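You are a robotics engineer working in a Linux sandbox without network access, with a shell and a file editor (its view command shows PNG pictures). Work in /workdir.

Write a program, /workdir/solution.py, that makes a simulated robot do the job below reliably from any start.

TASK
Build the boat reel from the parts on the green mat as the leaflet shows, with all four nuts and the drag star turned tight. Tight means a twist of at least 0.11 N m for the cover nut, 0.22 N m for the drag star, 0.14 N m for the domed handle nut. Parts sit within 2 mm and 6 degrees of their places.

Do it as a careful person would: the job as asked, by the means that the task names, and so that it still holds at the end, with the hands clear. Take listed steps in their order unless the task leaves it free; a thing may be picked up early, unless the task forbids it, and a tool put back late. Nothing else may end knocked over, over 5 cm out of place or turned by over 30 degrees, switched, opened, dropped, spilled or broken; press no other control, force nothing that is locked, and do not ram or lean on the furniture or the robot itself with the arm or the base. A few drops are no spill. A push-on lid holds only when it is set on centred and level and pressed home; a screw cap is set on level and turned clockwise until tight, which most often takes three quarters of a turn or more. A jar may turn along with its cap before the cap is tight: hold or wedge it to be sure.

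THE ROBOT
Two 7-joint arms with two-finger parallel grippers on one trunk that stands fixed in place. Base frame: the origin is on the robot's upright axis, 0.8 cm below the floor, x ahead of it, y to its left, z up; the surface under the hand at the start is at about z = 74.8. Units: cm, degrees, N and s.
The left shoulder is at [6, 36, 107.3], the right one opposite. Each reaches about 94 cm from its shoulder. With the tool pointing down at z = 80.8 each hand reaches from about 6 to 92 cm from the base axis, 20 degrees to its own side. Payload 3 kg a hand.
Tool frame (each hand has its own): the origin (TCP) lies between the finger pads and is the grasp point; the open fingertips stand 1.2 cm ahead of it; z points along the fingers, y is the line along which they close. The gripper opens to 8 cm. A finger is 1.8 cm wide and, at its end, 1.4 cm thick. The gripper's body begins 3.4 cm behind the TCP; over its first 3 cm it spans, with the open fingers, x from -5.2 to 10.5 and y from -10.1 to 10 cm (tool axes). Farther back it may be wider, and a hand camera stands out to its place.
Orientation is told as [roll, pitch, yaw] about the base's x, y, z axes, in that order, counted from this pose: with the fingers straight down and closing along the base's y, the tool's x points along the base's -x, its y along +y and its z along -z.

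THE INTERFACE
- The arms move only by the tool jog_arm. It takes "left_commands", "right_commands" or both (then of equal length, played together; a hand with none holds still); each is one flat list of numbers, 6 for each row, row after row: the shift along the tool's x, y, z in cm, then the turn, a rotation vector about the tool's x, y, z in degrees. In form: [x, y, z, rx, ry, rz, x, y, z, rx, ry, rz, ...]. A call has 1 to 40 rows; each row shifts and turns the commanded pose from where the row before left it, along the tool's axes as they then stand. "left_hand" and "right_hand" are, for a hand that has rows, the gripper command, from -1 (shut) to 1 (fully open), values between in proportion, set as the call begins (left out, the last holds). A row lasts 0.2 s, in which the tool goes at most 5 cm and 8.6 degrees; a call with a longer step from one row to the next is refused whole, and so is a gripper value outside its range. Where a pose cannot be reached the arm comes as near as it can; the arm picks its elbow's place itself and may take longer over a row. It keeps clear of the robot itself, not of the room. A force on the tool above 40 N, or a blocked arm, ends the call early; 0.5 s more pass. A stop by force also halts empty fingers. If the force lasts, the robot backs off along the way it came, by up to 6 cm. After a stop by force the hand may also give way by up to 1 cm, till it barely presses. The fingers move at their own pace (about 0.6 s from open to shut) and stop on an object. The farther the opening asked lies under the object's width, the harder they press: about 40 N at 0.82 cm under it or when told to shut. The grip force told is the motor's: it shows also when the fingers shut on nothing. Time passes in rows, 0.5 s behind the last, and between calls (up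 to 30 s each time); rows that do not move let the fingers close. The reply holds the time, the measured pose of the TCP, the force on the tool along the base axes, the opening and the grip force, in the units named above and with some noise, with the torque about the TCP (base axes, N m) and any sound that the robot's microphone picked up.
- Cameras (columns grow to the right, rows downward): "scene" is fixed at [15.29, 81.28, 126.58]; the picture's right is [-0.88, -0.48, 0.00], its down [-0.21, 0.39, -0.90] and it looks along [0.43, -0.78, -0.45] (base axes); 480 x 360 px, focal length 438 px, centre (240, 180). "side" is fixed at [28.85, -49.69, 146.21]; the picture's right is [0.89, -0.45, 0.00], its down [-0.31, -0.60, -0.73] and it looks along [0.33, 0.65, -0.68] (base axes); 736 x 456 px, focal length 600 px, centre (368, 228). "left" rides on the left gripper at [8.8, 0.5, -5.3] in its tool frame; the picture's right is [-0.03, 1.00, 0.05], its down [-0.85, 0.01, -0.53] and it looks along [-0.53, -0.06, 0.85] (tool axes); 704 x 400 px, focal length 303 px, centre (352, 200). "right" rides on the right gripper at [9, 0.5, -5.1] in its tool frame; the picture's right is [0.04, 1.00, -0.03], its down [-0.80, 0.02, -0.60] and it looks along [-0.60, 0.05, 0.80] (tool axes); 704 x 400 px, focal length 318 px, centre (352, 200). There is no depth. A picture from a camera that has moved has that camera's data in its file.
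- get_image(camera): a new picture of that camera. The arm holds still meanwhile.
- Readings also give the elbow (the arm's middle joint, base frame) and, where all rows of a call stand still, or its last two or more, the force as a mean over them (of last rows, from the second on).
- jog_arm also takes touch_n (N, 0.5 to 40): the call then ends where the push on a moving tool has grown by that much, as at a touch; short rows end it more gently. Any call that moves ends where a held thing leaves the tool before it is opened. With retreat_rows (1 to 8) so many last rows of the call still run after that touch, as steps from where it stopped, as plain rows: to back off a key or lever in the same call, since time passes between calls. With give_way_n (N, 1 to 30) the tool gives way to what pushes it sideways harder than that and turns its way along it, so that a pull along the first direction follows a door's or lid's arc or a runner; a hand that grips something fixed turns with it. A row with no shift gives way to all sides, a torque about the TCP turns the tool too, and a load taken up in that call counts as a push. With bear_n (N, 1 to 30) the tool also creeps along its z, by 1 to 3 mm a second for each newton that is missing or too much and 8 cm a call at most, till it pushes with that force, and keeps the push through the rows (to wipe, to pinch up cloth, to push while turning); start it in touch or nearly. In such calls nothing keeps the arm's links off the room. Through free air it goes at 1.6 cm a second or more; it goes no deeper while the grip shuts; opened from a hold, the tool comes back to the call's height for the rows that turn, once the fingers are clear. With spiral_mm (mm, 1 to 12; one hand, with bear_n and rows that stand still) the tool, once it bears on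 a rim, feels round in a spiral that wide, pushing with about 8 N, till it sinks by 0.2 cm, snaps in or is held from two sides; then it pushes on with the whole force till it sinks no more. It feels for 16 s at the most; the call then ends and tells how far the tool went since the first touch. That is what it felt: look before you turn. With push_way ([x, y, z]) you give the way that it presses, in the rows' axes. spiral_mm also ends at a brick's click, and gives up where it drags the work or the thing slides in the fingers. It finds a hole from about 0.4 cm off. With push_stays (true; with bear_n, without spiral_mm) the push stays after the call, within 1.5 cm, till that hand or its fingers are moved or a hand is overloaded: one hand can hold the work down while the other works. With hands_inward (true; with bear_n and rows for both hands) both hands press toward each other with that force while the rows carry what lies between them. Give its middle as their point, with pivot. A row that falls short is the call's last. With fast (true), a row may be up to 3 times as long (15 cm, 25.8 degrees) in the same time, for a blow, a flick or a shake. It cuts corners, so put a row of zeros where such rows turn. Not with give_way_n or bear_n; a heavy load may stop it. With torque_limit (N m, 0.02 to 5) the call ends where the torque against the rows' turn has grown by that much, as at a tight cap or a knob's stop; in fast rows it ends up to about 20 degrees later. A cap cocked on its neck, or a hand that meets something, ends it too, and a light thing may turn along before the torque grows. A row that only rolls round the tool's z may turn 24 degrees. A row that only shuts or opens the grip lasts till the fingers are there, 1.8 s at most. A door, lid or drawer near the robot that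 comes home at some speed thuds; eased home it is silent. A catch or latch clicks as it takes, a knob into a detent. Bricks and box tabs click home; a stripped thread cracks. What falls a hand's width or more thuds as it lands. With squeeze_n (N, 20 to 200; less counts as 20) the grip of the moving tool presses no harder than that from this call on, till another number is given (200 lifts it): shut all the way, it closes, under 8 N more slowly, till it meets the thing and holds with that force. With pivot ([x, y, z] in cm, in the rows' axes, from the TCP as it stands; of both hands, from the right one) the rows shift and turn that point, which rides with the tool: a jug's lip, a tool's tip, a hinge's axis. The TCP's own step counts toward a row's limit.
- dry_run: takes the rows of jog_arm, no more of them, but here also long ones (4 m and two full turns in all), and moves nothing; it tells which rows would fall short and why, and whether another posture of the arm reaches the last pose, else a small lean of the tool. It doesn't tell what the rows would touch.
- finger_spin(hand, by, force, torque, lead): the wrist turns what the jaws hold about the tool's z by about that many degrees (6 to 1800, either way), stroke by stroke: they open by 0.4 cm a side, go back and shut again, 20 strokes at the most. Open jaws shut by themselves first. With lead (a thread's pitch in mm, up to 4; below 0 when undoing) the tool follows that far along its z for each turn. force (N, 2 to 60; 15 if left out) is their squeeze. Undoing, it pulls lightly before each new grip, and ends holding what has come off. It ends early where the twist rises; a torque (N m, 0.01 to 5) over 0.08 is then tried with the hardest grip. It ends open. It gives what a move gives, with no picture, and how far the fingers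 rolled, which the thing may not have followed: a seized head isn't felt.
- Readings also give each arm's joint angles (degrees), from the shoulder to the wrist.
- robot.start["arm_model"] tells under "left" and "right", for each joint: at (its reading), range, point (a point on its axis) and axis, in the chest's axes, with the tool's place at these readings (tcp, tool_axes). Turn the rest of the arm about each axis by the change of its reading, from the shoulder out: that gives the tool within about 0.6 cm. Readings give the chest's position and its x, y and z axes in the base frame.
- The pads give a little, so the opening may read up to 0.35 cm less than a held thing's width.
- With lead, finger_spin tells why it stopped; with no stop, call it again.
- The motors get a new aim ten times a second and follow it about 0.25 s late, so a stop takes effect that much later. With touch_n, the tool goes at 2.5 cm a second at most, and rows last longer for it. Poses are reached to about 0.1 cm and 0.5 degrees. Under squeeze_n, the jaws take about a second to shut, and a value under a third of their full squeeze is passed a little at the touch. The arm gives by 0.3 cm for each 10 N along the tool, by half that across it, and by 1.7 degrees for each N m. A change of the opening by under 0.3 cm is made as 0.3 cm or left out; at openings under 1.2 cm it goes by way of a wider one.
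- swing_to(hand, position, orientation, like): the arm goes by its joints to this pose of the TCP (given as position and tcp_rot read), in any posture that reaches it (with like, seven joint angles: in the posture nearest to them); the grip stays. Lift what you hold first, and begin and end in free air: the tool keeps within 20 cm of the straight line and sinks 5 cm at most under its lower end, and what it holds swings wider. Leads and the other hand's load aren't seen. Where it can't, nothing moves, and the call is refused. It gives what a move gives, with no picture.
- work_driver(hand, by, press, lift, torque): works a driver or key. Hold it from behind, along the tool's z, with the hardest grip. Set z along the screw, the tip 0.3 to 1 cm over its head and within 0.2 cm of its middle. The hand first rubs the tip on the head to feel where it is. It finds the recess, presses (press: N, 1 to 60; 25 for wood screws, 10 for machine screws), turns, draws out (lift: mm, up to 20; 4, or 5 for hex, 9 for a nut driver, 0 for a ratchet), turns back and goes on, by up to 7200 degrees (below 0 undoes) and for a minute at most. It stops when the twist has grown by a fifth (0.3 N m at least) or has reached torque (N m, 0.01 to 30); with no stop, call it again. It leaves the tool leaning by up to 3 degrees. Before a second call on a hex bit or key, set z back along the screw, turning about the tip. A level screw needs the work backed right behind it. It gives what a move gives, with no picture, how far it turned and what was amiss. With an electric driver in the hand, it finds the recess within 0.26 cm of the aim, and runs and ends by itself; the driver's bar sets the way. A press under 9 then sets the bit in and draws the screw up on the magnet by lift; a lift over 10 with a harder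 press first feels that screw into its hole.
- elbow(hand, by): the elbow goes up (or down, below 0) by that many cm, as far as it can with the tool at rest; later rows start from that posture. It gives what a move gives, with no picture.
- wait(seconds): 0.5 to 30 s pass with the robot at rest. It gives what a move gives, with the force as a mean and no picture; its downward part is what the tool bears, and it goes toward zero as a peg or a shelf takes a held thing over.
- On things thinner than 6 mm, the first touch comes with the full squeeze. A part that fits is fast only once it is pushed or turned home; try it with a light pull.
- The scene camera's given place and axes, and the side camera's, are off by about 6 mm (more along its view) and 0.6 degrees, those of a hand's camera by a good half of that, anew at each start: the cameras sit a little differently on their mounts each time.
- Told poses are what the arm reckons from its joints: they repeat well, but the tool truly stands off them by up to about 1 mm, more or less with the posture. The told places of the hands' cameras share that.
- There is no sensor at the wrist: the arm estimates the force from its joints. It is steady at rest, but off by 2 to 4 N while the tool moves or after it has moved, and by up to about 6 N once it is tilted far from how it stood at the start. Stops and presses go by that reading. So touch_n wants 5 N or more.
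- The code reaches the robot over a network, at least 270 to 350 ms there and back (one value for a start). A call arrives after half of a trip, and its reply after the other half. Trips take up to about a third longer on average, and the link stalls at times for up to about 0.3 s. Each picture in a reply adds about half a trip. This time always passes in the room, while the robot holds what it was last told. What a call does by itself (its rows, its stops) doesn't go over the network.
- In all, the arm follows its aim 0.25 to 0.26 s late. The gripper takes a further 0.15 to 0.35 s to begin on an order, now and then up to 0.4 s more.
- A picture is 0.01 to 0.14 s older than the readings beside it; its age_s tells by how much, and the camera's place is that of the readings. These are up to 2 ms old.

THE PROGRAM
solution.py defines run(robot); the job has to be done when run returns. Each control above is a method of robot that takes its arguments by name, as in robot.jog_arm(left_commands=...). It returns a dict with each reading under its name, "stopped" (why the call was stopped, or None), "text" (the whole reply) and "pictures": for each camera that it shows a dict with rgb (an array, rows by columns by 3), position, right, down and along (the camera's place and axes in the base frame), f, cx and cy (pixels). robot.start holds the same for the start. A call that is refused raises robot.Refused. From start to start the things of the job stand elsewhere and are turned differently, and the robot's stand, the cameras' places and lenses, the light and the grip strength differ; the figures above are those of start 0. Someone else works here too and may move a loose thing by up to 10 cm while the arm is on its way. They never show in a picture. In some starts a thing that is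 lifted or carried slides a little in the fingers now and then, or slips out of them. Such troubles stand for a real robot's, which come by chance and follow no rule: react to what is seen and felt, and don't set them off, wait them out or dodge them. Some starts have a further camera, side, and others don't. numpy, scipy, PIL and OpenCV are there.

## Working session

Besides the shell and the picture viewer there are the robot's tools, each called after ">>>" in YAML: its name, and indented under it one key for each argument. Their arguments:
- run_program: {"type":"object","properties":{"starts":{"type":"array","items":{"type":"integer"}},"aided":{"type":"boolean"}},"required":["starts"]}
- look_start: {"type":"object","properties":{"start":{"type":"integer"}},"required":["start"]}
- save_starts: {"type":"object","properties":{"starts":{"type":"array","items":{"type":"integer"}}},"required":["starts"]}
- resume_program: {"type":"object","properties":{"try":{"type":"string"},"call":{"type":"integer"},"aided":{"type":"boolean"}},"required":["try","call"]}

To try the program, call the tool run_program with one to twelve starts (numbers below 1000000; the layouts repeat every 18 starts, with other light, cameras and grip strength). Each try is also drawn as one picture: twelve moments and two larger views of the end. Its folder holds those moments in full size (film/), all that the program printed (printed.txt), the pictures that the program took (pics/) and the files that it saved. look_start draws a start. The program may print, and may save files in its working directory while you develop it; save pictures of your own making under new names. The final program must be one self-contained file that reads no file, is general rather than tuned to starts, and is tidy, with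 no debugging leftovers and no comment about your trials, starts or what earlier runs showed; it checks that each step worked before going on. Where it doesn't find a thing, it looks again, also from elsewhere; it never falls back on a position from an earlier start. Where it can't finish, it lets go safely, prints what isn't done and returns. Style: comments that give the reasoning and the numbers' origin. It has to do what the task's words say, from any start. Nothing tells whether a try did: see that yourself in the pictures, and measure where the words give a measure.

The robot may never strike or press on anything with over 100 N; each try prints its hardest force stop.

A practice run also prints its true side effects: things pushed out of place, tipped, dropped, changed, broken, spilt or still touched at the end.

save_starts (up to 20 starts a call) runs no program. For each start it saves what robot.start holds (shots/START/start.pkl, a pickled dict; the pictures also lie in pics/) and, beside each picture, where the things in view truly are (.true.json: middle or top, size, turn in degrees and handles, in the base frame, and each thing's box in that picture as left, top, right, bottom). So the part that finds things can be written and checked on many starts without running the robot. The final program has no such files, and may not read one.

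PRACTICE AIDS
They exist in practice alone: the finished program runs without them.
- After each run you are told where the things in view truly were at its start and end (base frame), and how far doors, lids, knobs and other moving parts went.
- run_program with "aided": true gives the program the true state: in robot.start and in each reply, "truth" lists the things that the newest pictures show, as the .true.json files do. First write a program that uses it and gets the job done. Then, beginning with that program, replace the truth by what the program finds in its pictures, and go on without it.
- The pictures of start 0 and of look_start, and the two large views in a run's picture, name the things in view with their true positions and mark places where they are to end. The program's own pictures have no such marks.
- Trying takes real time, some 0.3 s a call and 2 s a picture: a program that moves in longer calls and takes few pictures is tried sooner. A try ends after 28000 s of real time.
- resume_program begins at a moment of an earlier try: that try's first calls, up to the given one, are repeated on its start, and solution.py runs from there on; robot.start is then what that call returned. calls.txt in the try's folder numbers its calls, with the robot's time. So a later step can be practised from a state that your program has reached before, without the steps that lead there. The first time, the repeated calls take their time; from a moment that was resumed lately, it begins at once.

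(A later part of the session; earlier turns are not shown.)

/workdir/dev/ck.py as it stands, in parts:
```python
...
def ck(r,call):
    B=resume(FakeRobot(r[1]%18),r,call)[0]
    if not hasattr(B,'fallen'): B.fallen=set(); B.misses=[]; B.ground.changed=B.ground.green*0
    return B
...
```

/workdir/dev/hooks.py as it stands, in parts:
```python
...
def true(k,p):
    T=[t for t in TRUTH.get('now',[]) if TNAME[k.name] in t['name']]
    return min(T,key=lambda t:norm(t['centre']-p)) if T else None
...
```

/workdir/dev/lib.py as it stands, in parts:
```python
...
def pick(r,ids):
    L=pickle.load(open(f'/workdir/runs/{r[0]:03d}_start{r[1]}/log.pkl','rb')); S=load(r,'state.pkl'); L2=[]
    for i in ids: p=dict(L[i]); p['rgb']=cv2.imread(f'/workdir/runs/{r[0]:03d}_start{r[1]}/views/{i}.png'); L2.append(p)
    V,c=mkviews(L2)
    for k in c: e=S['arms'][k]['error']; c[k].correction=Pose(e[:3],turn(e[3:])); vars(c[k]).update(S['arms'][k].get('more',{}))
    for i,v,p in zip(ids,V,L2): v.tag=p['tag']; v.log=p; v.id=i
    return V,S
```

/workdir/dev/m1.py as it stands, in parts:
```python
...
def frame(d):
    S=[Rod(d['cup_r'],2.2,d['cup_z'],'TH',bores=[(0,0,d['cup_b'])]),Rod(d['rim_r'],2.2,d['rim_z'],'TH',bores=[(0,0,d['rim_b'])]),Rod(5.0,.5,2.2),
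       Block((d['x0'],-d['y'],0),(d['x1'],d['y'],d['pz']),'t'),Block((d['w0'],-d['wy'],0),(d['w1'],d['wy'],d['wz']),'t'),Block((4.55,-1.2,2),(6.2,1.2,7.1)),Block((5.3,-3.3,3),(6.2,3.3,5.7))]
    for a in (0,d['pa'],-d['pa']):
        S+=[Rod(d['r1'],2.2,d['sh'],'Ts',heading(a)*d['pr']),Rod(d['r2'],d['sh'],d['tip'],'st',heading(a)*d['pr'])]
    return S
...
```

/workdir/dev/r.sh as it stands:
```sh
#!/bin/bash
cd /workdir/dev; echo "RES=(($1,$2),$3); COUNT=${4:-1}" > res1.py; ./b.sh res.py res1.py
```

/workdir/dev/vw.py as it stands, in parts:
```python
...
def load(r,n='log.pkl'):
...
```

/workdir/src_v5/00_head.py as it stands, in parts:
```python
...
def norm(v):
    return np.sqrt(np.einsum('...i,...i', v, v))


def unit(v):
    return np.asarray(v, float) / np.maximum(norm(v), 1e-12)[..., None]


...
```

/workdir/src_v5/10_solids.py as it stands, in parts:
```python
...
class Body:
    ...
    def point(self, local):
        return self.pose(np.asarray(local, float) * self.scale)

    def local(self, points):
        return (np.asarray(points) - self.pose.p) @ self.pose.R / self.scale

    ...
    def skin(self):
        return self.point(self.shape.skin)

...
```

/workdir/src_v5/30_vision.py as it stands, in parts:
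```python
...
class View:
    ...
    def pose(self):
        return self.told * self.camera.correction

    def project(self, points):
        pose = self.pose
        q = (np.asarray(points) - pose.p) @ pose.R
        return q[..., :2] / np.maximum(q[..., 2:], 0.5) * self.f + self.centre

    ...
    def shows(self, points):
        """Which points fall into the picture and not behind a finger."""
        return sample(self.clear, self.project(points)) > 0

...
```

```bash
cd /workdir; dev/r.sh 31 110 771; cat src/35_search.py src/37_finding.py
```

```text
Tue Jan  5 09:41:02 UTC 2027
def refine(body, views, others=(), rise=0.0, lean=0.0, spin=0.0, swivel=0.0, grow=0.0, reaches=(3, 2, 1.5), riders=()):
    """Fits the body to the views. It may always shift sideways; rise (cm), lean, spin about its axis and swivel about
    the vertical (degrees) and grow (share of its size) say how far it may change in those ways. Riders move with it."""
    spread = np.array([1.0, 1.0, rise, lean, lean, spin, swivel, grow])
    free = spread > 0

    def changed(x):
        y = np.zeros(8)
        y[free] = x
        R = about_z(y[6]) @ body.pose.R @ turn(y[3:6])
        return Body(body.shape, Pose(body.pose.p + y[:3], R), body.scale * (1 + y[7]))

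    def scene(x):
        trial = changed(x)
        group = [trial] + [rider.at(trial.pose * body.pose.inverse() * rider.pose) for rider in riders]
        return [(view, one, [*others, *(rest for rest in group if rest is not one)]) for view in views for one in group]

    return changed(adjust(scene, spread[free], reaches)[0])


def grid(reach, step, heights=(0,)):
    """Shifts on a level square grid."""
    line = np.arange(-int(reach / step), int(reach / step) + 1) * step
    return np.array(list(itertools.product(line, line, heights)))


def raster(corner, size, cell):
    """The points of a level square as rows and columns."""
    x, y = np.meshgrid(np.arange(0, size, cell), np.arange(0, size, cell))
    return np.dstack([x, y, np.zeros_like(x)]) + corner


def scan(bodies, views, shifts, others=(), blur=1.0):
    """Tries each of the bodies at each shift; returns the best match and the body so placed."""
    best = (-np.inf, bodies[0])
    for body in bodies:
        total, count = np.zeros(len(shifts)), 5
        for view in views:
            rows = body.edges(view, others)
            rows = rows[::len(rows) * len(shifts) // 200000 + 1]
            uv = view.project(body.point(rows[:, :3])[None] + shifts[:, None])
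            total += (view.agreement(uv, view.trace(body, rows)[1], blur) * sample(view.clear, uv)).sum(1)
            count += len(rows)
        if total.max() / count > best[0]:
            best = (total.max() / count, body.at(body.pose.moved(shifts[total.argmax()])))
    return best


class Plan:
    """A view redrawn as seen from straight above. Level circles at any height are circles in it."""

    def __init__(self, view, level, middle, half, cell):
        self.view, self.eye, self.level, self.cell = view, view.pose.p, level, cell
        self.corner = np.array([middle[0] - half, middle[1] - half, level])
        points = raster(self.corner, 2 * half, cell)
        field = edge_field(sample(view.smooth, view.project(points)), 0.6, 0.03)
        self.field = cv2.split(field * view.shows(points)[..., None])

    def circles(self, z, radii, least, most=12):
        """(score, middle) of the places where concentric circles of these radii lie at height z."""
        grown = (self.eye[2] - self.level) / (self.eye[2] - z)
        radii = np.array(radii) * grown / self.cell
        n = int(radii.max()) + 2
        y, x = np.mgrid[-n:n + 1, -n:n + 1]
        rings = [np.maximum(0, 1 - abs(np.hypot(x, y) - r)) for r in radii]
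        kernel, angle = np.mean([r / r.sum() for r in rings], axis=0), 2 * np.arctan2(y, x)
        score = (cv2.filter2D(self.field[0], -1, kernel * np.cos(angle), borderType=cv2.BORDER_CONSTANT)
                 + cv2.filter2D(self.field[1], -1, kernel * np.sin(angle), borderType=cv2.BORDER_CONSTANT))
        peaks = (score >= cv2.dilate(score, np.ones((9, 9)))) & (score > least)
        found = [(score[y, x], self.eye + (self.corner + (x * self.cell, y * self.cell, 0) - self.eye) / grown)
                 for y, x in np.argwhere(peaks)]
        return sorted(found, key=lambda f: -f[0])[:most]


def find_frame(view, level):
    """The reel's frame in one view, as (match, body). Its size stands in for the unknown height."""
    plan = Plan(view, level + 2.4, (65, view.pose.p[1] / 3), 45, 0.15)
    seeds = [(score, middle, scale) for scale in np.arange(0.88, 1.1, 0.02)
             for score, middle in plan.circles(level + 2.4, np.array([5.17, 4.84]) * scale, 0.15, 2)]
    best = (0.0, None)
    for _, middle, scale in sorted(seeds, key=lambda seed: -seed[0])[:6]:
        turned = [Body(FRAME, Pose(middle - 2.4 * scale * UP, about_z(yaw)), scale) for yaw in range(0, 360, 5)]
        body = refine(scan(turned, [view], grid(0, 1))[1], [view], spin=5, grow=0.03)
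        best = max(best, (match(body, [view]), body), key=lambda b: b[0])
    return best


def calibrated(camera, views, rough):
    """Sets the camera's correction and returns the frame. The hand's known shifts between the views give
    the frame's size and the camera's turn; the fingers in the pictures give the camera's place."""
    def scene(x):
        camera.correction = Pose(x[:3], turn(x[3:6]))
        frame = Body(FRAME, Pose(rough.pose.p + x[6:9], about_z(rough.pose.yaw + x[9])), rough.scale + x[10])
        return [(view, frame, ()) for view in views] + fingers

    # The told camera pose is too far off for one edge search, so each thing is first found alone.
    camera.correction = Pose()
    fingers = [(view.with_fingers(), Body(pad_seams(view.opening), view.tool), ()) for view in views]
    shifts = grid(1.2, 0.06, np.arange(-1.2, 1.21, 0.06)) @ views[0].tool.R.T
    shift = shifts[sum(contrasts(view, seams, shifts) for view, seams, _ in fingers).argmax()]
    marks = [np.array([(*post, z) for post in POSTS for z in (2.4, 9)])] * len(views)
    marks += [np.array([(0, y, 0) for y in (-4, 4)])] * len(views)
    alone = [refine(scan([rough], [view], grid(2.0, 0.2, np.arange(-2, 2.1, 0.5)), blur=1.5)[1], [view],
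                    rise=1, lean=1, spin=3, grow=0.03, reaches=(5, 3, 2, 1.5)) for view in views]
    alone += [seams.at(seams.pose.moved(shift)) for _, seams, _ in fingers]
    seen = [view.project(body.point(points)) for view, body, points in zip(views * 2, alone, marks)]
    spread = np.array([0.4] * 3 + [0.5] * 3 + [1, 1, 1, 2, 0.04])

    def misfit(x):
        return np.concatenate([(view.project(body.point(points)) - uv).ravel()
                               for (view, body, _), points, uv in zip(scene(x), marks, seen)] + [x / spread])

    guess = optimize.least_squares(misfit, np.zeros(11), loss='soft_l1').x
    return scene(adjust(scene, spread, (2.5, 1.5, 1.5), guess)[0])[0][1]


def contrasts(view, body, shifts):
    """For each shift of the body, how large a step in brightness, of the right sign, its edges have."""
    rows, image, total = body.edges(view)[::2], np.log(view.smooth + 25), np.zeros(len(shifts))
    for row, normal in zip(rows, view.trace(body, rows)[1]):
        uv = view.project(body.point(row[:3]) + shifts)
        rise = sample(image, uv + 1.5 * normal) - sample(image, uv - 1.5 * normal)
        total += np.clip((rise * row[6] if row[6] else abs(rise)).mean(1), -0.4, 0.4) * sample(view.clear, uv)
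    return total


# ---------------------------------------------------------------- finding things on the table

def balance(camera, views, frame):
    """Sets the camera's white from the stand's grey base and the mat round it."""
    base = frame.point([(x, y, 0.52) for x in np.arange(-5, 7, 0.5) for y in (-5.6, 5.6)])
    mat = frame.pose([heading(angle) * r for angle in range(0, 360, 6) for r in (10, 12, 14)])
    camera.white = np.zeros(3)
    grey, green = (np.median(np.vstack([view.tints(view.visible(points, [frame])) for view in views]), axis=0)
                   for points in (base, mat))
    camera.white = np.array([*grey[:2], green[2]])


class Ground:
    """A map of the table: where the bare green mat was seen, how far each place is off the mat, and
    what has changed since the first survey."""
    CELL, HALF = 0.25, 55

    def __init__(self, frame, views):
        self.corner, self.level = frame.pose.p[:2] - self.HALF, frame.pose.p[2]
        self.points = raster([*self.corner, self.level], 2 * self.HALF, self.CELL)
        self.green = np.zeros(self.points.shape[:2], np.float32)
        self.changed = np.zeros_like(self.green)
        self.before = [(view.pose.p, self.shades(view)) for view in views]
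        self.update(views)
        mat = np.argwhere((self.room > 0.6) & (norm(self.points - frame.pose.p) < 42))[:, ::-1].astype(np.int32)
        if len(mat) * self.CELL ** 2 < 300:
            raise Failed('the green mat was not found')
        corners = np.rint(cv2.boxPoints(cv2.minAreaRect(mat))).astype(np.int32)
        inside = cv2.fillConvexPoly(np.zeros(self.green.shape, np.uint8), corners, 1)
        off_mat = ndimage.distance_transform_edt(1 - inside) - ndimage.distance_transform_edt(inside)
        self.off_mat = (off_mat * self.CELL).astype(np.float32)

    def update(self, views):
        """Each place gets the share of the views that see it green; those from straight above count most."""
        total, green = np.full_like(self.green, 1e-3), self.green * 1e-3
        for view in views:
            weight = view.shows(self.points) * np.exp(-(norm(self.points[..., :2] - view.pose.p[:2]) / 13) ** 2)
            total += weight
            green += weight * (view.unlike(self.points, 'mat') < 3)
        self.green = green / total
        self.room = (ndimage.distance_transform_edt(self.green > 0.4) * self.CELL).astype(np.float32)

    def shades(self, view):
        """How bright each place is against the 6 cm round it, which leaves out the exposure and most shadows."""
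        grey = sample(view.smooth, view.project(self.points)).mean(2)
        shades = np.log((grey + 15) / (cv2.medianBlur(np.rint(grey).astype(np.uint8), 25) + 15.0))
        return np.where(view.shows(self.points), shades, np.nan).astype(np.float16)

    def compare(self, views):
        """Notes where the views differ from the first ones that were taken from the same places."""
        total, changed = np.full_like(self.green, 0.5), np.zeros_like(self.green)
        for view, (eye, before) in itertools.product(views, self.before):
            if norm(view.pose.p - eye) < 2:
                now, shifts = self.shades(view), itertools.product((-1, 0, 1), repeat=2)  # they may lie a cell apart
                steps = np.array([now - np.roll(before, shift, (0, 1)) for shift in shifts], np.float32)
                step = np.maximum(steps.min(0), -steps.max(0))
                total += np.isfinite(step)
                changed += step > 0.06
        self.changed = changed / total * (self.off_mat < 25)

    def has_changed(self, point):
        return sample(self.changed, ((point + grid(1, 0.25))[:, :2] - self.corner) / self.CELL).mean() > 0.1

    def beyond(self, points):
        """How far the points are outside the mat's edge; below 0 on it."""
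        return sample(self.off_mat, (points[..., :2] - self.corner) / self.CELL)

    def free(self, points):
        """How far the points are from the nearest place that is not bare mat."""
        return sample(self.room, (points[..., :2] - self.corner) / self.CELL)

    def under(self, bodies):
        """Which places lie under these bodies or right beside them."""
        mask = np.zeros(self.green.shape, np.uint8)
        for body in bodies:
            hull = cv2.convexHull(np.rint((body.skin[:, :2] - self.corner) / self.CELL).astype(np.int32))
            cv2.fillConvexPoly(mask, hull, 1)
            cv2.polylines(mask, [hull], True, 1, 3)
        return mask > 0

    def spots(self, radius, known, boards):
        """Places where something of about that size, and not a known body, covers the mat, or has
        turned up on a board or off the mat; the likeliest first."""
        covered = (1 - self.green) * np.maximum((self.off_mat < 0) & ~self.under(boards), self.changed) * ~self.under(known)
        width = 0.6 * radius / self.CELL
        blob = cv2.GaussianBlur(covered, (0, 0), width) - 1.5 * cv2.GaussianBlur(covered, (0, 0), 2.5 * width)
        peaks = (blob >= cv2.dilate(blob, np.ones((7, 7)))) & (blob > 0.1)
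        return self.points[peaks][np.argsort(-blob[peaks])]


def raised_points(views, ground):
    """Marks that stand above the table beside the mat, each placed by two views."""
    sift, found, points = cv2.SIFT_create(600), [], [np.zeros((0, 3))]
    for view in views:
        keys, looks = sift.detectAndCompute(cv2.cvtColor(view.rgb, cv2.COLOR_RGB2GRAY), view.clear)
        if len(keys) > 2:
            found.append((view.pose.p, view.rays([key.pt for key in keys]), looks))
    for (a, rays_a, looks_a), (b, rays_b, looks_b) in itertools.combinations(found, 2):
        pairs = [(m.queryIdx, m.trainIdx) for m, second in cv2.BFMatcher().knnMatch(looks_a, looks_b, k=2)
                 if m.distance < 0.75 * second.distance]
        if pairs:
            u, v = rays_a[[i for i, _ in pairs]], rays_b[[j for _, j in pairs]]
            across = np.cross(u, v)
            depth = (np.cross(b - a, v) * across).sum(1) / np.maximum(norm(across), 1e-6) ** 2
            meet = (norm(across) > 0.15) & (abs(unit(across) @ (b - a)) < 0.3) & (depth > 8) & (depth < 60)
            points.append((a + u * depth[:, None])[meet])
    points = np.unique(np.round(np.vstack(points), 1), axis=0)
    return points[(points[:, 2] > ground.level + 1.5) & (ground.beyond(points) > 0)]


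def find_leaflets(views, ground):
    """The leaflets are printed boards, 31 cm tall, that lean back by 31 degrees: planes through many marks."""
    points, boards = raised_points(views, ground), []
    while len(points) >= 15:
        planes = []
        for yaw in range(-45, 46):
            axes = about_z(yaw) @ turn([0, 31, 0])
            depths = np.sort(points @ axes[:, 0])
            counts = np.searchsorted(depths, depths + 0.6) - np.arange(len(depths))
            planes.append((counts.max(), yaw, depths[counts.argmax()] + 0.3, axes))
        count, _, depth, axes = max(planes)
        if count < 15:
            break
        local = points @ axes
        low, high = np.percentile(local[abs(local[:, 0] - depth) < 0.3], [2, 98], axis=0)
        foot = axes @ (depth, 0, (ground.level - depth * axes[2, 0]) / axes[2, 2])
        board = Body(Shape([Block((0, low[1] - 5, 0), (3, high[1] + 5, 33))]), Pose(foot, axes))  # 5 cm of blank margin
        edge = board.point(spaced((0, low[1], 0), (0, high[1], 0), 1))
        if ground.beyond(edge).min() > -1.5 and min((high - low)[1:]) > 5:
            boards.append(board)
        points = points[abs(local[:, 0] - depth) > 2]
    return boards


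def nearest_views(views, points, others, most=3):
    """The nearest views that show nearly all of the points."""
    views = sorted(views, key=lambda view: norm(view.pose.p - points[0]))
    return list(itertools.islice((view for view in views if len(view.visible(points, others)) > 0.7 * len(points)), most))


def find_boards(views, frame, a, b):
    """The board whose pegs are at these two places, as a list of one; empty if there is none."""
    origin = [*(a + b)[:2] / 2, frame.pose.p[2]]
    views = nearest_views(views, np.array([origin, a, b]), [frame]) or views
    boards = [refine(Body(BOARD, Pose(origin, about_z(azimuth(way))), frame.scale), views, [frame], spin=3, reaches=(5, 3, 2))
              for way in (a - b, b - a)]
    debug('boards', [round(match(board, views, [frame]), 2) for board in boards])  #DBG
    return [board for board in boards if match(board, views, [frame]) > 0.5]


def side_match(body, view, others):
    """Seen from the side, the rims alone would fit any straight edge; so here the edges along the part's
    axis count as much as those across it."""
    uv, normal = view.trace(body, body.edges(view, others))
    across = abs(normal @ unit(view.project(body.point(UP)) - view.project(body.pose.p))) > 0.7
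    scores = view.agreement(uv, normal, 1.0)
    return np.mean([scores[some].sum() / (some.sum() + 2) for some in (across, ~across)])


def ribbed(kind, body, view):
    """Near 1 if fine ribs run along the part's axis on the side that faces the camera; near 0 on a plain face."""
    (radius, low, high), eye = kind.ribs, body.local(view.pose.p)
    side = body.point([[heading(azimuth(eye) + angle) * radius + z * UP for angle in range(-48, 49, 4)]
                       for z in np.linspace(low + 0.15, high - 0.15, 7)])
    ripple = np.tanh(np.diff(sample(view.rgb, view.project(side)).mean(2), 2, axis=1) / 6)
    return (ripple.mean(0) ** 2).mean() / ((ripple ** 2).mean() + 0.1) * view.shows(side).mean()


def likeness(kind, body, views, others):
    """How well the body's edges and colour fit: about 0.8 where the part is, under 0.4 elsewhere."""
    sideways = 30 < body.pose.tilt < 150
    edges = np.mean([side_match(body, view, others) for view in views]) if sideways else match(body, views, others)
    if kind.ribs and 80 < body.pose.tilt < 100:  # the ribs blur its rims
        edges += 0.4 * np.mean([ribbed(kind, body, view) for view in views]) - 0.05
    if body.shape is kind.fallen:  # its sides are darker than its top, and mirror the mat; the bearing's are steel
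        colour = 'gold' if kind.colour == 'gold' else 'steel'
        unlike = np.concatenate([view.unlike(view.visible(body.skin, others), colour, [2, 2, 9]) for view in views])
    else:
        unlike = np.concatenate([view.unlike(view.visible(body.point(kind.paint), [body, *others]), kind.colour)
                                 for view in views])
    off_colour = np.percentile(unlike, 35) if len(unlike) > 5 else 0
    sharpness = 0.7 if kind is RATCHET else 1.0  # its teeth are too fine for the pixels
    return edges / sharpness - np.clip(0.08 * (off_colour - 2.5), 0, 0.5)


def evidence(kind, body, views, others):
    """How much of the pictures' edges the part explains in this pose, less what it wrongly foretells. Unlike
    the likeness, this tells whether a nut stands on its foot or on its head."""
    whole, total = Body(kind.fallen, body.pose, body.scale), 0.0
    for view in views:
        own = refine(whole, [view], others, reaches=(1.5,))
        total += (view.agreement(*view.trace(own, own.edges(view, others)), 0.6) - 0.25).sum()
        if kind.ribs and 80 < body.pose.tilt < 100:
            total += 30 * ribbed(kind, own, view)
    return total


def toothed(body, view):
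    """Near 1 if 14 teeth show round the top's rim: this tells the pinion from the sleeve and the nuts."""
    rim = body.point([heading(angle) * 0.79 + body.shape.bound.z1 * UP for angle in np.arange(112) * 360 / 112])
    waves = abs(np.fft.rfft(view.tints(rim)[:, 2])) ** 2
    return waves[14] / waves[8:21].sum()


def fitted(kind, body, views, others, rise, lean, **options):
    """Fits a loose part to the views. A small one on its side has one tilt to rest at, and can only swivel."""
    if body.shape is kind.fallen and body.pose.tilt < 150 and kind.small:
        return refine(body, views, others, rise, swivel=10, **options)
    return refine(body, views, others, rise, lean, kind.spin, **options)


def examined(kind, body, views, others, lean):
    """(likeness, body) after a fit to the views."""
    body = fitted(kind, body, views, others, 0.3, lean)
    # Each posture of the arm puts its view up to a millimetre off.
    alone = [refine(body, [view], others, reaches=(2, 1.5)) for view in views]
    score = np.mean([likeness(kind, own, [view], others) - max(0, norm(own.pose.p - body.pose.p) - 0.1)
                     for own, view in zip(alone, views)]) - 0.1 * (len(views) < 2)
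    if kind in (PINION, SLEEVE, NUT) and body.shape is kind.shape:
        teeth = max(toothed(own, view) for own, view in zip(alone, views))
        score -= np.clip((0.5 - teeth) * (1 if kind is PINION else -1), 0, 0.3)
    return score, body


def level_finds(kind, feet, plans, frame, others):
    """(likeness, body) for the places where the part may stand level, its foot at one of these heights."""
    scale, seeds, finds = frame.scale, [], []
    for plan, foot in itertools.product(plans, feet):
        for score, mark in plan.circles(frame.pose.p[2] + (foot + kind.mark[2]) * scale, np.array(kind.radii) * scale, 0.2):
            if np.percentile(plan.view.unlike(mark + (kind.paint - kind.mark) * scale, kind.colour), 35) < 4:
                seeds.append((score, mark))
    seeds.sort(key=lambda seed: -seed[0])
    turns = kind.turns() + [R @ about_z(180) for R in kind.turns() if kind is HANDLE]
    while seeds and len(finds) < 14:
        mark = seeds[0][1]
        seeds = [seed for seed in seeds if norm(seed[1] - mark) > 0.7]
        views = nearest_views([plan.view for plan in plans], mark + (kind.paint - kind.mark) * scale, [frame])
        if views:
            bodies = [Body(kind.shape, Pose(mark - R @ kind.mark * scale, R), scale) for R in turns]
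            finds.append(examined(kind, scan(bodies, views, grid(0.3, 0.1))[1], views, others, 3))
            if finds[-1][0] > 0.6:  # the seeds for other heights of the same thing lie close by
                seeds = [seed for seed in seeds if norm(seed[1] - mark) > 1.5]
    return finds


def resting(kind, shape, tilts, spot, scale):
    """The part at these tilts, turned every way, with its lowest point at the spot's height."""
    bodies = []
    for tilt in tilts:
        ways = np.linspace(0, 360, int(1 + (24 + 4 * kind.radius) * math.sin(math.radians(tilt))), endpoint=False)
        for way, spin in itertools.product(ways, kind.turns(min(30, (kind.period or 6) / 6, 70 / kind.radius))):
            body = Body(shape, Pose(R=about_z(way) @ turn([tilt, 0, 0]) @ spin), scale)
            if not 80 < tilt < 100 or abs(body.pose.R[2, 0]) < 0.01:  # on its side, the handle lies along the table
                bodies.append(body.at(body.pose.moved(spot - (*body.middle[:2], body.skin[:, 2].min()))))
    return bodies


def tilted_finds(kind, spot, views, frame, others, thorough=False):
    """(likeness, body) of the part near the spot: standing or leaning, and in each of its fallen poses. A thorough
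    search also tries the poses in between, in which a wide part may be propped up by something."""
    views, finds = nearest_views(views, spot + grid(1, 1, [1]), [frame, *others], 4), []
    poses = [(kind.shape, [0] if kind.small else (0, 20, 40))] + [(kind.fallen, [tilt]) for tilt in kind.falls]
    if thorough and kind.falls and not kind.small:
        poses += [(kind.fallen, tilts) for tilts in [(140, 160, 180)] + [(60, 75), (105, 120)] * (not kind.flat)]
    for shape, tilts in poses if views else ():
        reach, lean = 0.7 + 0.5 * kind.radius, 0 if kind.small else 10
        bodies = resting(kind, kind.striped if kind.ribs and tilts == [90] else shape, tilts, spot, frame.scale)
        pose = scan(bodies, views, grid(reach, reach / 9, (0, 0.5, 1.1)), others, 1.5)[1].pose
        body = scan([Body(shape, pose, frame.scale)], views, grid(0.45, 0.07), others)[1]
        rough = [fitted(kind, body, views, others, 0.3, lean, reaches=(5, 4))]
        if kind in (SPOOL, NUT, CAP) and 50 < tilts[0] < 130:  # on their sides, these look much the same from both ends
            rough.append(rough[0].at(rough[0].pose * about(kind.waist * frame.scale * UP, [180, 0, 0])))
        finds += [examined(kind, body, views, others, lean) for body in rough]
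    return finds
```

>>> resume_program:
  try: "031_start110"
  call: 771

```text
start 110: the program ran to its end; ended at 2648 s after 124 calls; force stops 0; side effects: none; picture: runs/038_start110/film.png
truly, at the start (base frame, cm): red sealed bearing middle [44.6, -9.0, 74.2], turned -155.0 degrees; boat reel spool middle [70.7, -9.1, 77.5], turned -90.0 degrees; gear bridge middle [42.8, 28.5, 77.3], turned -26.0 degrees; pinion gear middle [52.8, 24.5, 74.5], turned 57.0 degrees; dark ratchet wheel middle [72.2, -18.1, 75.9], turned 87.0 degrees; brass drive gear middle [52.2, 15.1, 74.2], turned -148.0 degrees; carbon drag disc middle [64.3, -18.0, 75.8], turned 101.0 degrees; pressure plate middle [51.0, 14.7, 75.1], turned 112.0 degrees; gear cover middle [66.2, 25.3, 75.6], turned 173.0 degrees; white spacer sleeve middle [75.0, -26.9, 74.6], turned -176.0 degrees; twin grip handle middle [50.4, 6.8, 75.2], turned -158.0 degrees; cover nut middle [41.7, 16.8, 74.3], turned 2.0 degrees; cover nut middle [48.8, 1.4, 74.3], turned -70.0 degrees; cover nut middle [76.5, 7.1, 74.3], turned 97.0 degrees; drag star middle [50.7, -11.1, 74.2], turned 65.0 degrees; domed handle nut middle [49.0, -18.4, 74.4], turned -74.0 degrees
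truly, at the end (base frame, cm): red sealed bearing middle [63.2, 6.3, 76.6], turned 89.0 degrees; boat reel spool middle [63.2, 6.3, 79.8], turned 20.0 degrees; gear bridge middle [63.2, 6.3, 84.9], turned -84.0 degrees; pinion gear middle [63.2, 6.3, 82.5], turned 156.0 degrees; dark ratchet wheel middle [60.7, 6.0, 81.9], turned 136.0 degrees; brass drive gear middle [60.6, 6.1, 82.6], turned -5.0 degrees; carbon drag disc middle [60.7, 6.1, 83.2], turned -141.0 degrees; pressure plate middle [60.6, 6.1, 83.7], turned 179.0 degrees; gear cover middle [63.2, 6.3, 83.6], turned -84.0 degrees; white spacer sleeve middle [60.6, 6.0, 85.0], turned -102.0 degrees; twin grip handle middle [60.6, 6.0, 88.6], turned 96.0 degrees; cover nut middle [61.0, 9.9, 84.9], turned -175.0 degrees; cover nut middle [67.4, 6.7, 84.9], turned 56.0 degrees; cover nut middle [61.8, 2.3, 84.9], turned -54.0 degrees; drag star middle [60.7, 6.3, 86.4], turned 69.0 degrees; domed handle nut middle [49.0, -18.4, 74.4], turned -74.0 degrees
done handle 895
```

```bash
cd /workdir; cat dev/leaf.py; cat dev/lib.py | head -60; cat dev/show.py; ls runs | tail -40 | tr '\n' ' '; ls shots | tr '\n' ' '; ls shots/3 shots/3/pics
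```

```text
import numpy as np, cv2, json, glob
BL=np.array([79.4,44.4,73.1]); BR=np.array([87.3,3.0,73.1]); e=(BR-BL)/np.linalg.norm(BR-BL); up=np.array([0.50647872,0.09664691,0.85681893])
def rect(f,a0,a1,b0,b1,s=40):
    p={k:np.array(v) for k,v in json.load(open(f[:-3]+'json')).items()}; im=cv2.imread(f)
    A,B=np.meshgrid(np.arange(a0,a1,1/s),np.arange(b1,b0,-1/s))
    P=BL+A[...,None]*e+B[...,None]*up-p['position']
    z=P@p['along']; u=P@p['right']/z*p['f']+p['cx']; v=P@p['down']/z*p['f']+p['cy']
    return cv2.remap(im,u.astype('f4'),v.astype('f4'),cv2.INTER_LANCZOS4)
d='runs/002_start4/pics/'
cv2.imwrite('v/a.png',rect(d+'002_left.png',-2,44,-1,33,36))
cv2.imwrite('v/b.png',rect(d+'005_left.png',-1,25,12,30,66))
cv2.imwrite('v/c.png',rect(d+'007_left.png',14,42,12,30,66))
cv2.imwrite('v/d.png',rect(d+'021_left.png',-1,28,0,16,60))
import glob,sys
for f in sorted(glob.glob('/workdir/src/*.py')): exec(compile(open(f).read(),f,'exec'))
from vw import sv,zoom,load
def mkviews(L,cams=None):
    cams={} if cams is None else cams
    out=[]
    for p in L:
        if p['arm'] not in cams: cams[p['arm']]=Camera(Pose(p['p'],p['R']).inverse()*told_pose(p))
        out.append(View(p,cams[p['arm']],p['w']))
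    return out,cams
def draw(view,bodies,size=500,pad=12,g=0.8,others=()):
    rows=[(b,b.edges(view,[o for o in bodies if o is not b]+list(others))) for b in bodies]
    uv=np.vstack([view.trace(b,r)[0] for b,r in rows])
    if not len(uv): return np.zeros((size,size,3),'u1')
    lo,hi=uv.min(0)-pad,uv.max(0)+pad; w=int(max(hi-lo)); c=((lo+hi-w)/2).astype(int); s=size/w
    im=zoom(view.rgb,c[0],c[1],w,w,s,g,False)
    for q in (uv-c+.5)*s-.5: cv2.circle(im,tuple(np.rint(q*4).astype(int)),5,(255,0,60),-1,cv2.LINE_AA,2)
    return im
def adjust_shape(scene, spread, reaches=(3,2.5,2,1.5,1.5,1.5)):
    spread = np.asarray(spread, float); x=np.zeros(len(spread))
    def allrows(v,b): return np.vstack([e for s in b.shape for e in s.edges(b.local(v.pose.p))])
    for reach in reaches:
        found=[]
        for v,b,others in scene(x):
            rows=allrows(v,b); P=b.point(rows[:,:3]); m=v.shows(P)
            for o in (b,*others): m&=~o.hides(P,v.pose.p)
            uv,n=v.trace(b,rows[m]); found.append((m,n,*v.nearest_edges(uv,n,rows[m,6],reach),rows))
        def across(y):
            o=[]
            for (v,b,_),f in zip(scene(y),found):
                r=allrows(v,b); r=r if len(r)==len(f[0]) else f[4]
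                o.append((v.project(b.point(r[f[0],:3]))*f[1]).sum(1))
            return np.concatenate(o)
        here=across(x); J=np.array([(across(x+1e-5*e)-here)/1e-5 for e in np.eye(len(x))]).T
        off=np.concatenate([f[2] for f in found]); st=np.concatenate([f[3] for f in found]); step=np.zeros(len(x))
        for width in np.geomspace(reach,max(.4,reach/5),6):
            w=st/(1+((off-J@step)/width)**2)**2/.25; N=J.T@(J*w[:,None])+np.diag(spread**-2.)
            step=np.linalg.solve(N,J.T@(w*off)-x/spread**2)
        x=x+step
    return x,np.linalg.inv(N)
def measure(name,fn,D,p,yaw,s,views,sp=.1,freez=1e-4):
    K=list(D)
    def body(x): return Body(fn({k:D[k]+v for k,v in zip(K,x[4:])}),Pose(np.array(p)+x[:3],about_z(yaw+x[3])),s)
    b=body(np.zeros(4+len(K))); views=[v for v in views if len(b.edges(v))>15]
    x,C=adjust_shape(lambda x:(lambda b:[(v,b,()) for v in views])(body(x)),[1,1,freez,3]+[2 if k.startswith('a_') else sp for k in K])
    b=body(x); print(name,len(views),b.pose.p,round(b.pose.yaw,2),'match %.2f'%match(b,views),{k:round(float(D[k]+v),3) for k,v in zip(K,x[4:])})
    views.sort(key=lambda v:-len(b.edges(v))/norm(v.pose.p-b.pose.p)**2)
    return b,views
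def runviews(r):
    L=load(r); S=load(r,'state.pkl'); V,c=mkviews(L)
    for k in c: e=S['arms'][k]['error']; c[k].correction=Pose(e[:3],turn(e[3:])); vars(c[k]).update(S['arms'][k].get('more',{}))
    for i,(v,p) in enumerate(zip(V,L)): v.tag=p['tag']; v.log=p; v.id=i
    return V,S
TNAME={'bearing':'bearing','spool':'spool','bridge':'gear bridge','ratchet wheel':'ratchet','pinion':'pinion gear','drive gear':'brass drive gear','drag disc':'carbon','pressure plate':'pressure','gear cover':'gear cover','cover nut':'cover nut','spacer sleeve':'sleeve','drag star':'drag star','handle':'twin grip','handle nut':'domed'}
ALLK=[BEARING,SPOOL,BRIDGE,RATCHET,PINION,GEAR,DISC,PLATE,COVER,NUT,SLEEVE,STAR,HANDLE,CAP]
SURVEYS=[(16,s) for s in range(18,27)]+[(9,9),(9,13),(9,2),(9,6)]
class FakeRobot:
    Refused=Exception
    def __init__(s,n):
        import tr; s.start=tr.start(n)
from lib import *
import sys
K={k.name:k for k in ALLK}
def crop(v,p,r,size=330):
    c=v.project(p); w=int(2*r*v.f/norm(v.pose.p-p)); im=zoom(v.rgb,int(c[0]-w/2),int(c[1]-w/2),w,w,size/w,.8,False); cv2.putText(im,str(v.id),(2,14),0,.5,(255,0,0),1); return im
def fits(v): return [Body(K[n].shape,Pose(p,R),s) for w,n,p,R,s in v.log.get('fit',[]) if w!='found']
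def frame_of(S,v): f=S['arms'][v.log['arm']]['frame']; return Body(FRAME,Pose(*f[:2]),f[2])
if __name__=='__main__':
    V,S=runviews(eval(sys.argv[1])); ids=eval(sys.argv[2])
    if len(sys.argv)>3: a=eval(sys.argv[3]); sv('a',[crop(V[i],frame_of(S,V[i]).point(a[:3]),a[3]) for i in ids],4)
    else: sv('a',[draw(V[i],fits(V[i])[-1:],330) if fits(V[i]) else crop(V[i],V[i].tool.p,4) for i in ids],4)
030_start16 030_start18 030_start2 030_start23 030_start25 030_start3 030_start4 030_start47 030_start55 030_start71 031_start100 031_start101 031_start102 031_start103 031_start104 031_start105 031_start106 031_start107 031_start108 031_start109 031_start110 031_start111 032_start112 032_start113 032_start114 032_start115 032_start116 032_start117 032_start118 032_start119 032_start120 032_start121 032_start122 032_start123 033_start115 034_start115 035_start117 036_start116 037_start112 038_start110 0 1 10 11 12 13 14 15 16 17 18 19 2 20 21 22 23 24 25 26 27 28 29 3 30 31 32 33 34 35 36 4 5 500006 6 7 8 9 shots/3:
pics
start.pkl

shots/3/pics:
000_left.json
000_left.png
000_left.true.json
000_right.json
000_right.png
000_right.true.json
000_scene.json
000_scene.png
000_scene.true.json
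000_side.json
000_side.png
000_side.true.json
```

```bash
cd /workdir/dev; cat ck.py; cat vw.py; sed -n 60,100p lib.py; python3 - <<'E'
import json
for t in json.load(open('/workdir/shots/3/pics/000_scene.true.json')):
    print(t if isinstance(t,str) else t['name'], end='; ')
E
```

```text
from show import *
exec(open('/workdir/dev/hooks.py').read())
def say(*a): print(*a)
_d1=debug
def debug(w,*a):
    if w=='found': print('found',a[0].name,'%.2f'%a[1],a[2].middle,'t%d'%a[2].pose.tilt)
    if w=='candidates': _d1(w,*a)
def ck(r,call):
    B=resume(FakeRobot(r[1]%18),r,call)[0]
    if not hasattr(B,'fallen'): B.fallen=set(); B.misses=[]; B.ground.changed=B.ground.green*0
    return B
import lib; lib.debug=debug
import pickle,numpy as np,cv2
np.set_printoptions(suppress=True,precision=3,linewidth=200)
def sv(n,ims,c):
    ims=list(ims)
    h=max(i.shape[0] for i in ims); w=max(i.shape[1] for i in ims)
    ims=[np.pad(i if i.ndim==3 else np.dstack([i]*3),((0,h-i.shape[0]),(0,w-i.shape[1]),(0,0))) for i in ims]
    while len(ims)%c: ims.append(ims[0]*0)
    cv2.imwrite('/workdir/v/'+n+'.png',np.vstack([np.hstack(ims[i:i+c]) for i in range(0,len(ims),c)])[...,::-1])
def zoom(im,x,y,w,h,s,g=0.8,ticks=True):
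    im=np.pad(im,((400,400),(400,400),(0,0)))[400+y:400+y+h,400+x:400+x+w]
    o=cv2.resize((255*(im/255.)**g).astype('u1'),None,fx=s,fy=s,interpolation=cv2.INTER_CUBIC)
    if ticks:
        for u in range((x+19)//20*20,x+w,20):
            X=int((u-x+.5)*s); cv2.line(o,(X,0),(X,6),(255,255,0),1); cv2.putText(o,str(u),(X-12,18),0,.4,(255,255,0),1)
        for v in range((y+19)//20*20,y+h,20):
            Y=int((v-y+.5)*s); cv2.line(o,(0,Y),(6,Y),(255,255,0),1); cv2.putText(o,str(v),(8,Y+4),0,.4,(255,255,0),1)
    return o
def load(r,n='log.pkl'):
    import glob
    d=glob.glob(f'/workdir/runs/{r:03d}_*/' if isinstance(r,int) else f'/workdir/runs/{r[0]:03d}_start{r[1]}/')[0]
    L=pickle.load(open(d+n,'rb'))
    if n=='log.pkl':
        for i,p in enumerate(L):
            if p['rgb'] is None: p['rgb']=cv2.imread(d+'views/%d.png'%i)
            elif p['rgb'].ndim<3: p['rgb']=cv2.imdecode(p['rgb'],1)
    return L
        import tr; s.start=tr.start(n)
def bench_of(r):
    V,S=runviews(r); B=Bench(FakeRobot(r[1] if r[1]<36 else r[1]%18))
    for a in B.arms:
        W=[v for v in V if v.log['arm']==a.name]; a.camera=W[0].camera; f=S['arms'][a.name]['frame']; B.frame=a.frame=Body(FRAME,Pose(*f[:2]),f[2]); a.cal=W[1:6]
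    return B,V,S
def true_bodies(T,s,dz=.06):
    return [(k,Body(k.shape,Pose([*t['centre'][:2],t['foot_top_z'][0]+dz],about_z(t['yaw']+(90 if k in (BRIDGE,COVER) else 0))),s),t) for k in ALLK for t in T if TNAME[k.name] in t['name']]
import pickle
def logof(r): return pickle.load(open(f"/workdir/runs/{r[0]:03d}_start{r[1]}/log.pkl","rb"))
def pick(r,ids):
    L=pickle.load(open(f'/workdir/runs/{r[0]:03d}_start{r[1]}/log.pkl','rb')); S=load(r,'state.pkl'); L2=[]
    for i in ids: p=dict(L[i]); p['rgb']=cv2.imread(f'/workdir/runs/{r[0]:03d}_start{r[1]}/views/{i}.png'); L2.append(p)
    V,c=mkviews(L2)
    for k in c: e=S['arms'][k]['error']; c[k].correction=Pose(e[:3],turn(e[3:])); vars(c[k]).update(S['arms'][k].get('more',{}))
    for i,v,p in zip(ids,V,L2): v.tag=p['tag']; v.log=p; v.id=i
    return V,S
time_s; things; 
```

```bash
cd /workdir/dev; cat > leaf2.py <<'E'
from ck import *
out=[]
for r in eval(sys.argv[1]):
    c=min(int(x) for x in os.listdir(f'/workdir/runs/{r[0]:03d}_start{r[1]}/ck')); B=ck(r,c)
    V,S=pick(r,range(22))
    if not B.leaflets: print(r,'no leaflet'); continue
    def mid(b): return b.skin.mean(0)
    L=min(B.leaflets,key=lambda b:abs(B.frame.local(mid(b))[1]))
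    y0=L.local(B.frame.pose.p)[1]; s=float(sys.argv[2])
    Y,Z=np.meshgrid(np.arange(y0+24,y0-24,-1/s),np.arange(32,0,-1/s)); P=L.point(np.dstack([0*Y,Y,Z]))
    best=np.zeros(Y.shape); im=np.zeros((*Y.shape,3),'u1')
    for v in V:
        d=P-v.pose.p; w=v.shows(P)*abs(unit(d)@L.pose.R[:,0])/norm(d)**2/np.maximum(unit(d)@v.pose.R[:,2],.3)**3
        m=w>best; best[m]=w[m]; uv=v.project(P).astype('f4'); im[m]=cv2.remap(v.rgb,uv[...,0],uv[...,1],cv2.INTER_CUBIC)[m]
    cv2.putText(im,str(r[1]%18),(2,16),0,.6,(255,0,0),2); out.append(im); print(r,len(B.leaflets),B.frame.local(mid(L)))
sv('a',out,int(sys.argv[3]))
E
python3 leaf2.py "[(31,s) for s in range(100,106)]" 14 3
```

```text
(31, 100) 1 [32.04 -1.64 13.48]
(31, 101) 1 [31.56  8.41 14.28]
(31, 102) 1 [33.31  5.19 14.33]
(31, 103) 1 [28.32 -1.84 13.53]
(31, 104) no leaflet
(31, 105) 1 [27.21 14.87 14.1 ]
```

View /workdir/v/a.png

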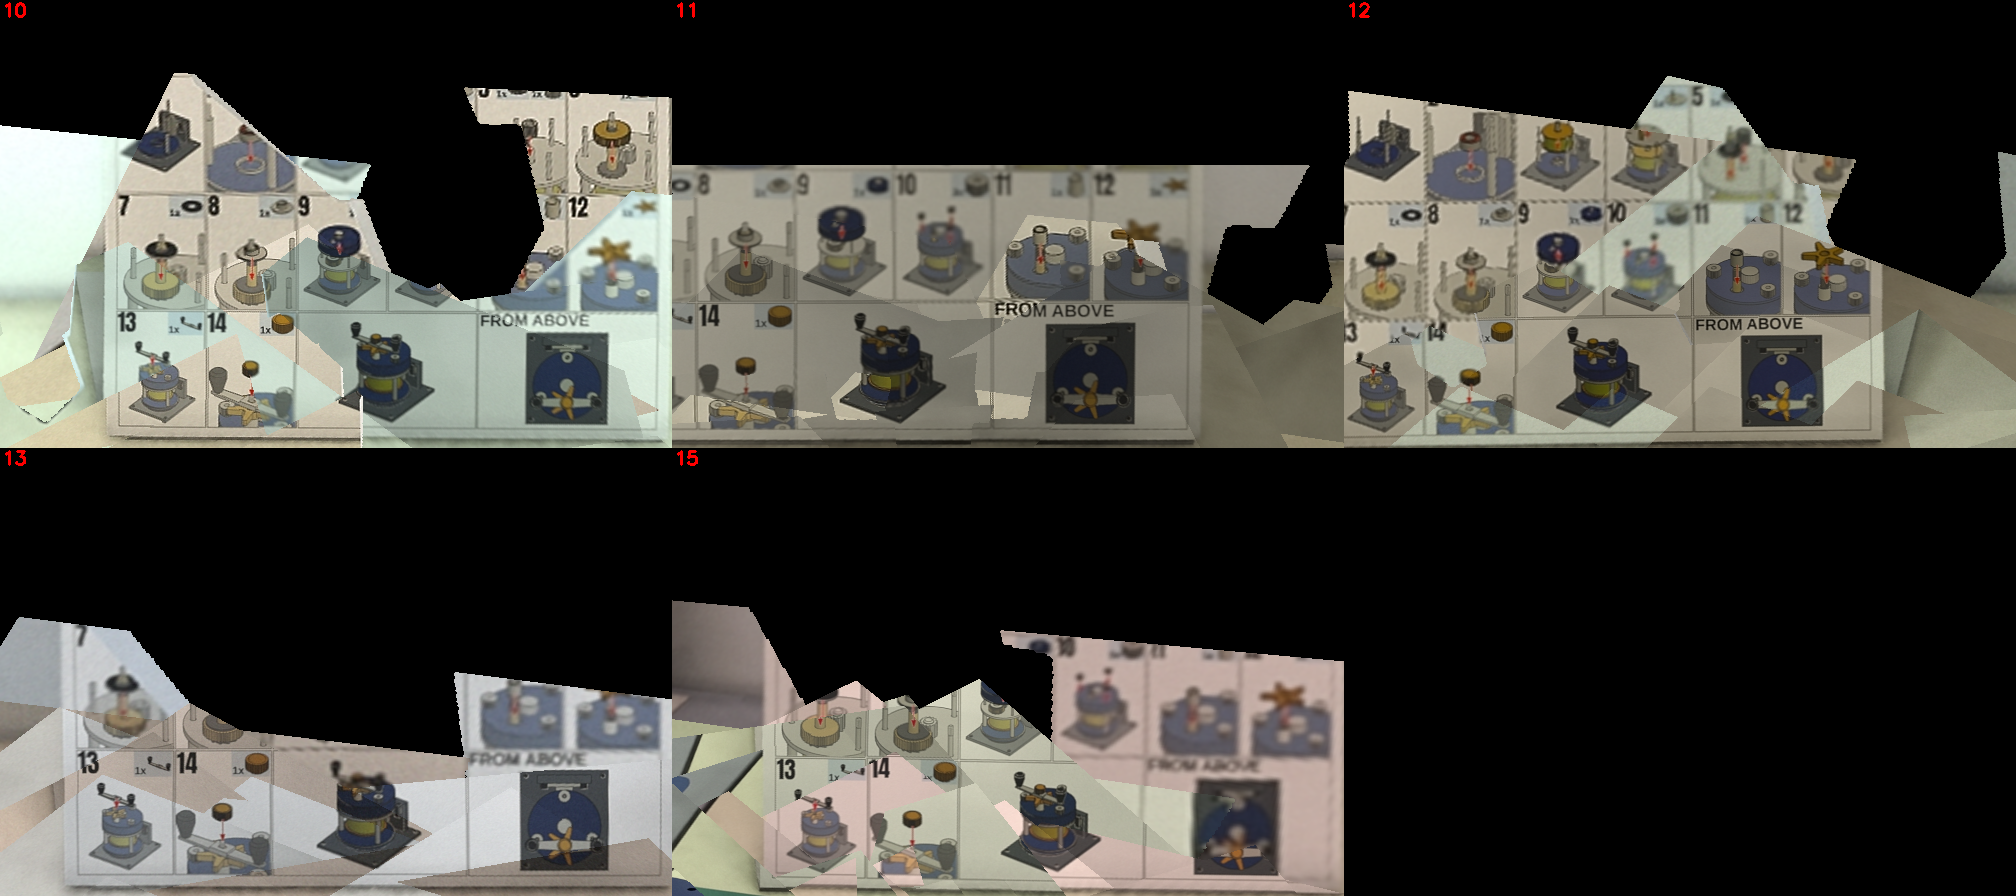

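```bash
cd /workdir/dev; python3 leaf2.py "[(31,s) for s in range(106,112)]+[(32,s) for s in (113,114,115,116,117,122)]" 9 4; cp ../v/a.png ../v/b.png; python3 - <<'E'
from show import *
V,S=pick((31,104),range(0,18))
sv('a',[cv2.resize(v.rgb,None,fx=.45,fy=.45,interpolation=cv2.INTER_AREA) for v in V],5)
E
```

```text
(31, 106) 1 [31.29  3.57 14.13]
(31, 107) 1 [29.25  1.2  13.75]
(31, 108) 1 [29.82 -2.42 13.35]
(31, 109) 1 [28.93  1.69 13.92]
(31, 110) 1 [28.62  0.18 13.58]
(31, 111) 1 [26.84 -0.76 13.65]
(32, 113) no leaflet
(32, 114) 1 [29.18 -2.13 13.67]
(32, 115) 1 [29.33 -0.69 13.81]
(32, 116) 1 [30.31  4.78 13.65]
(32, 117) 1 [30.97  4.05 14.23]
(32, 122) 1 [ 30.91 -10.75  13.76]
```

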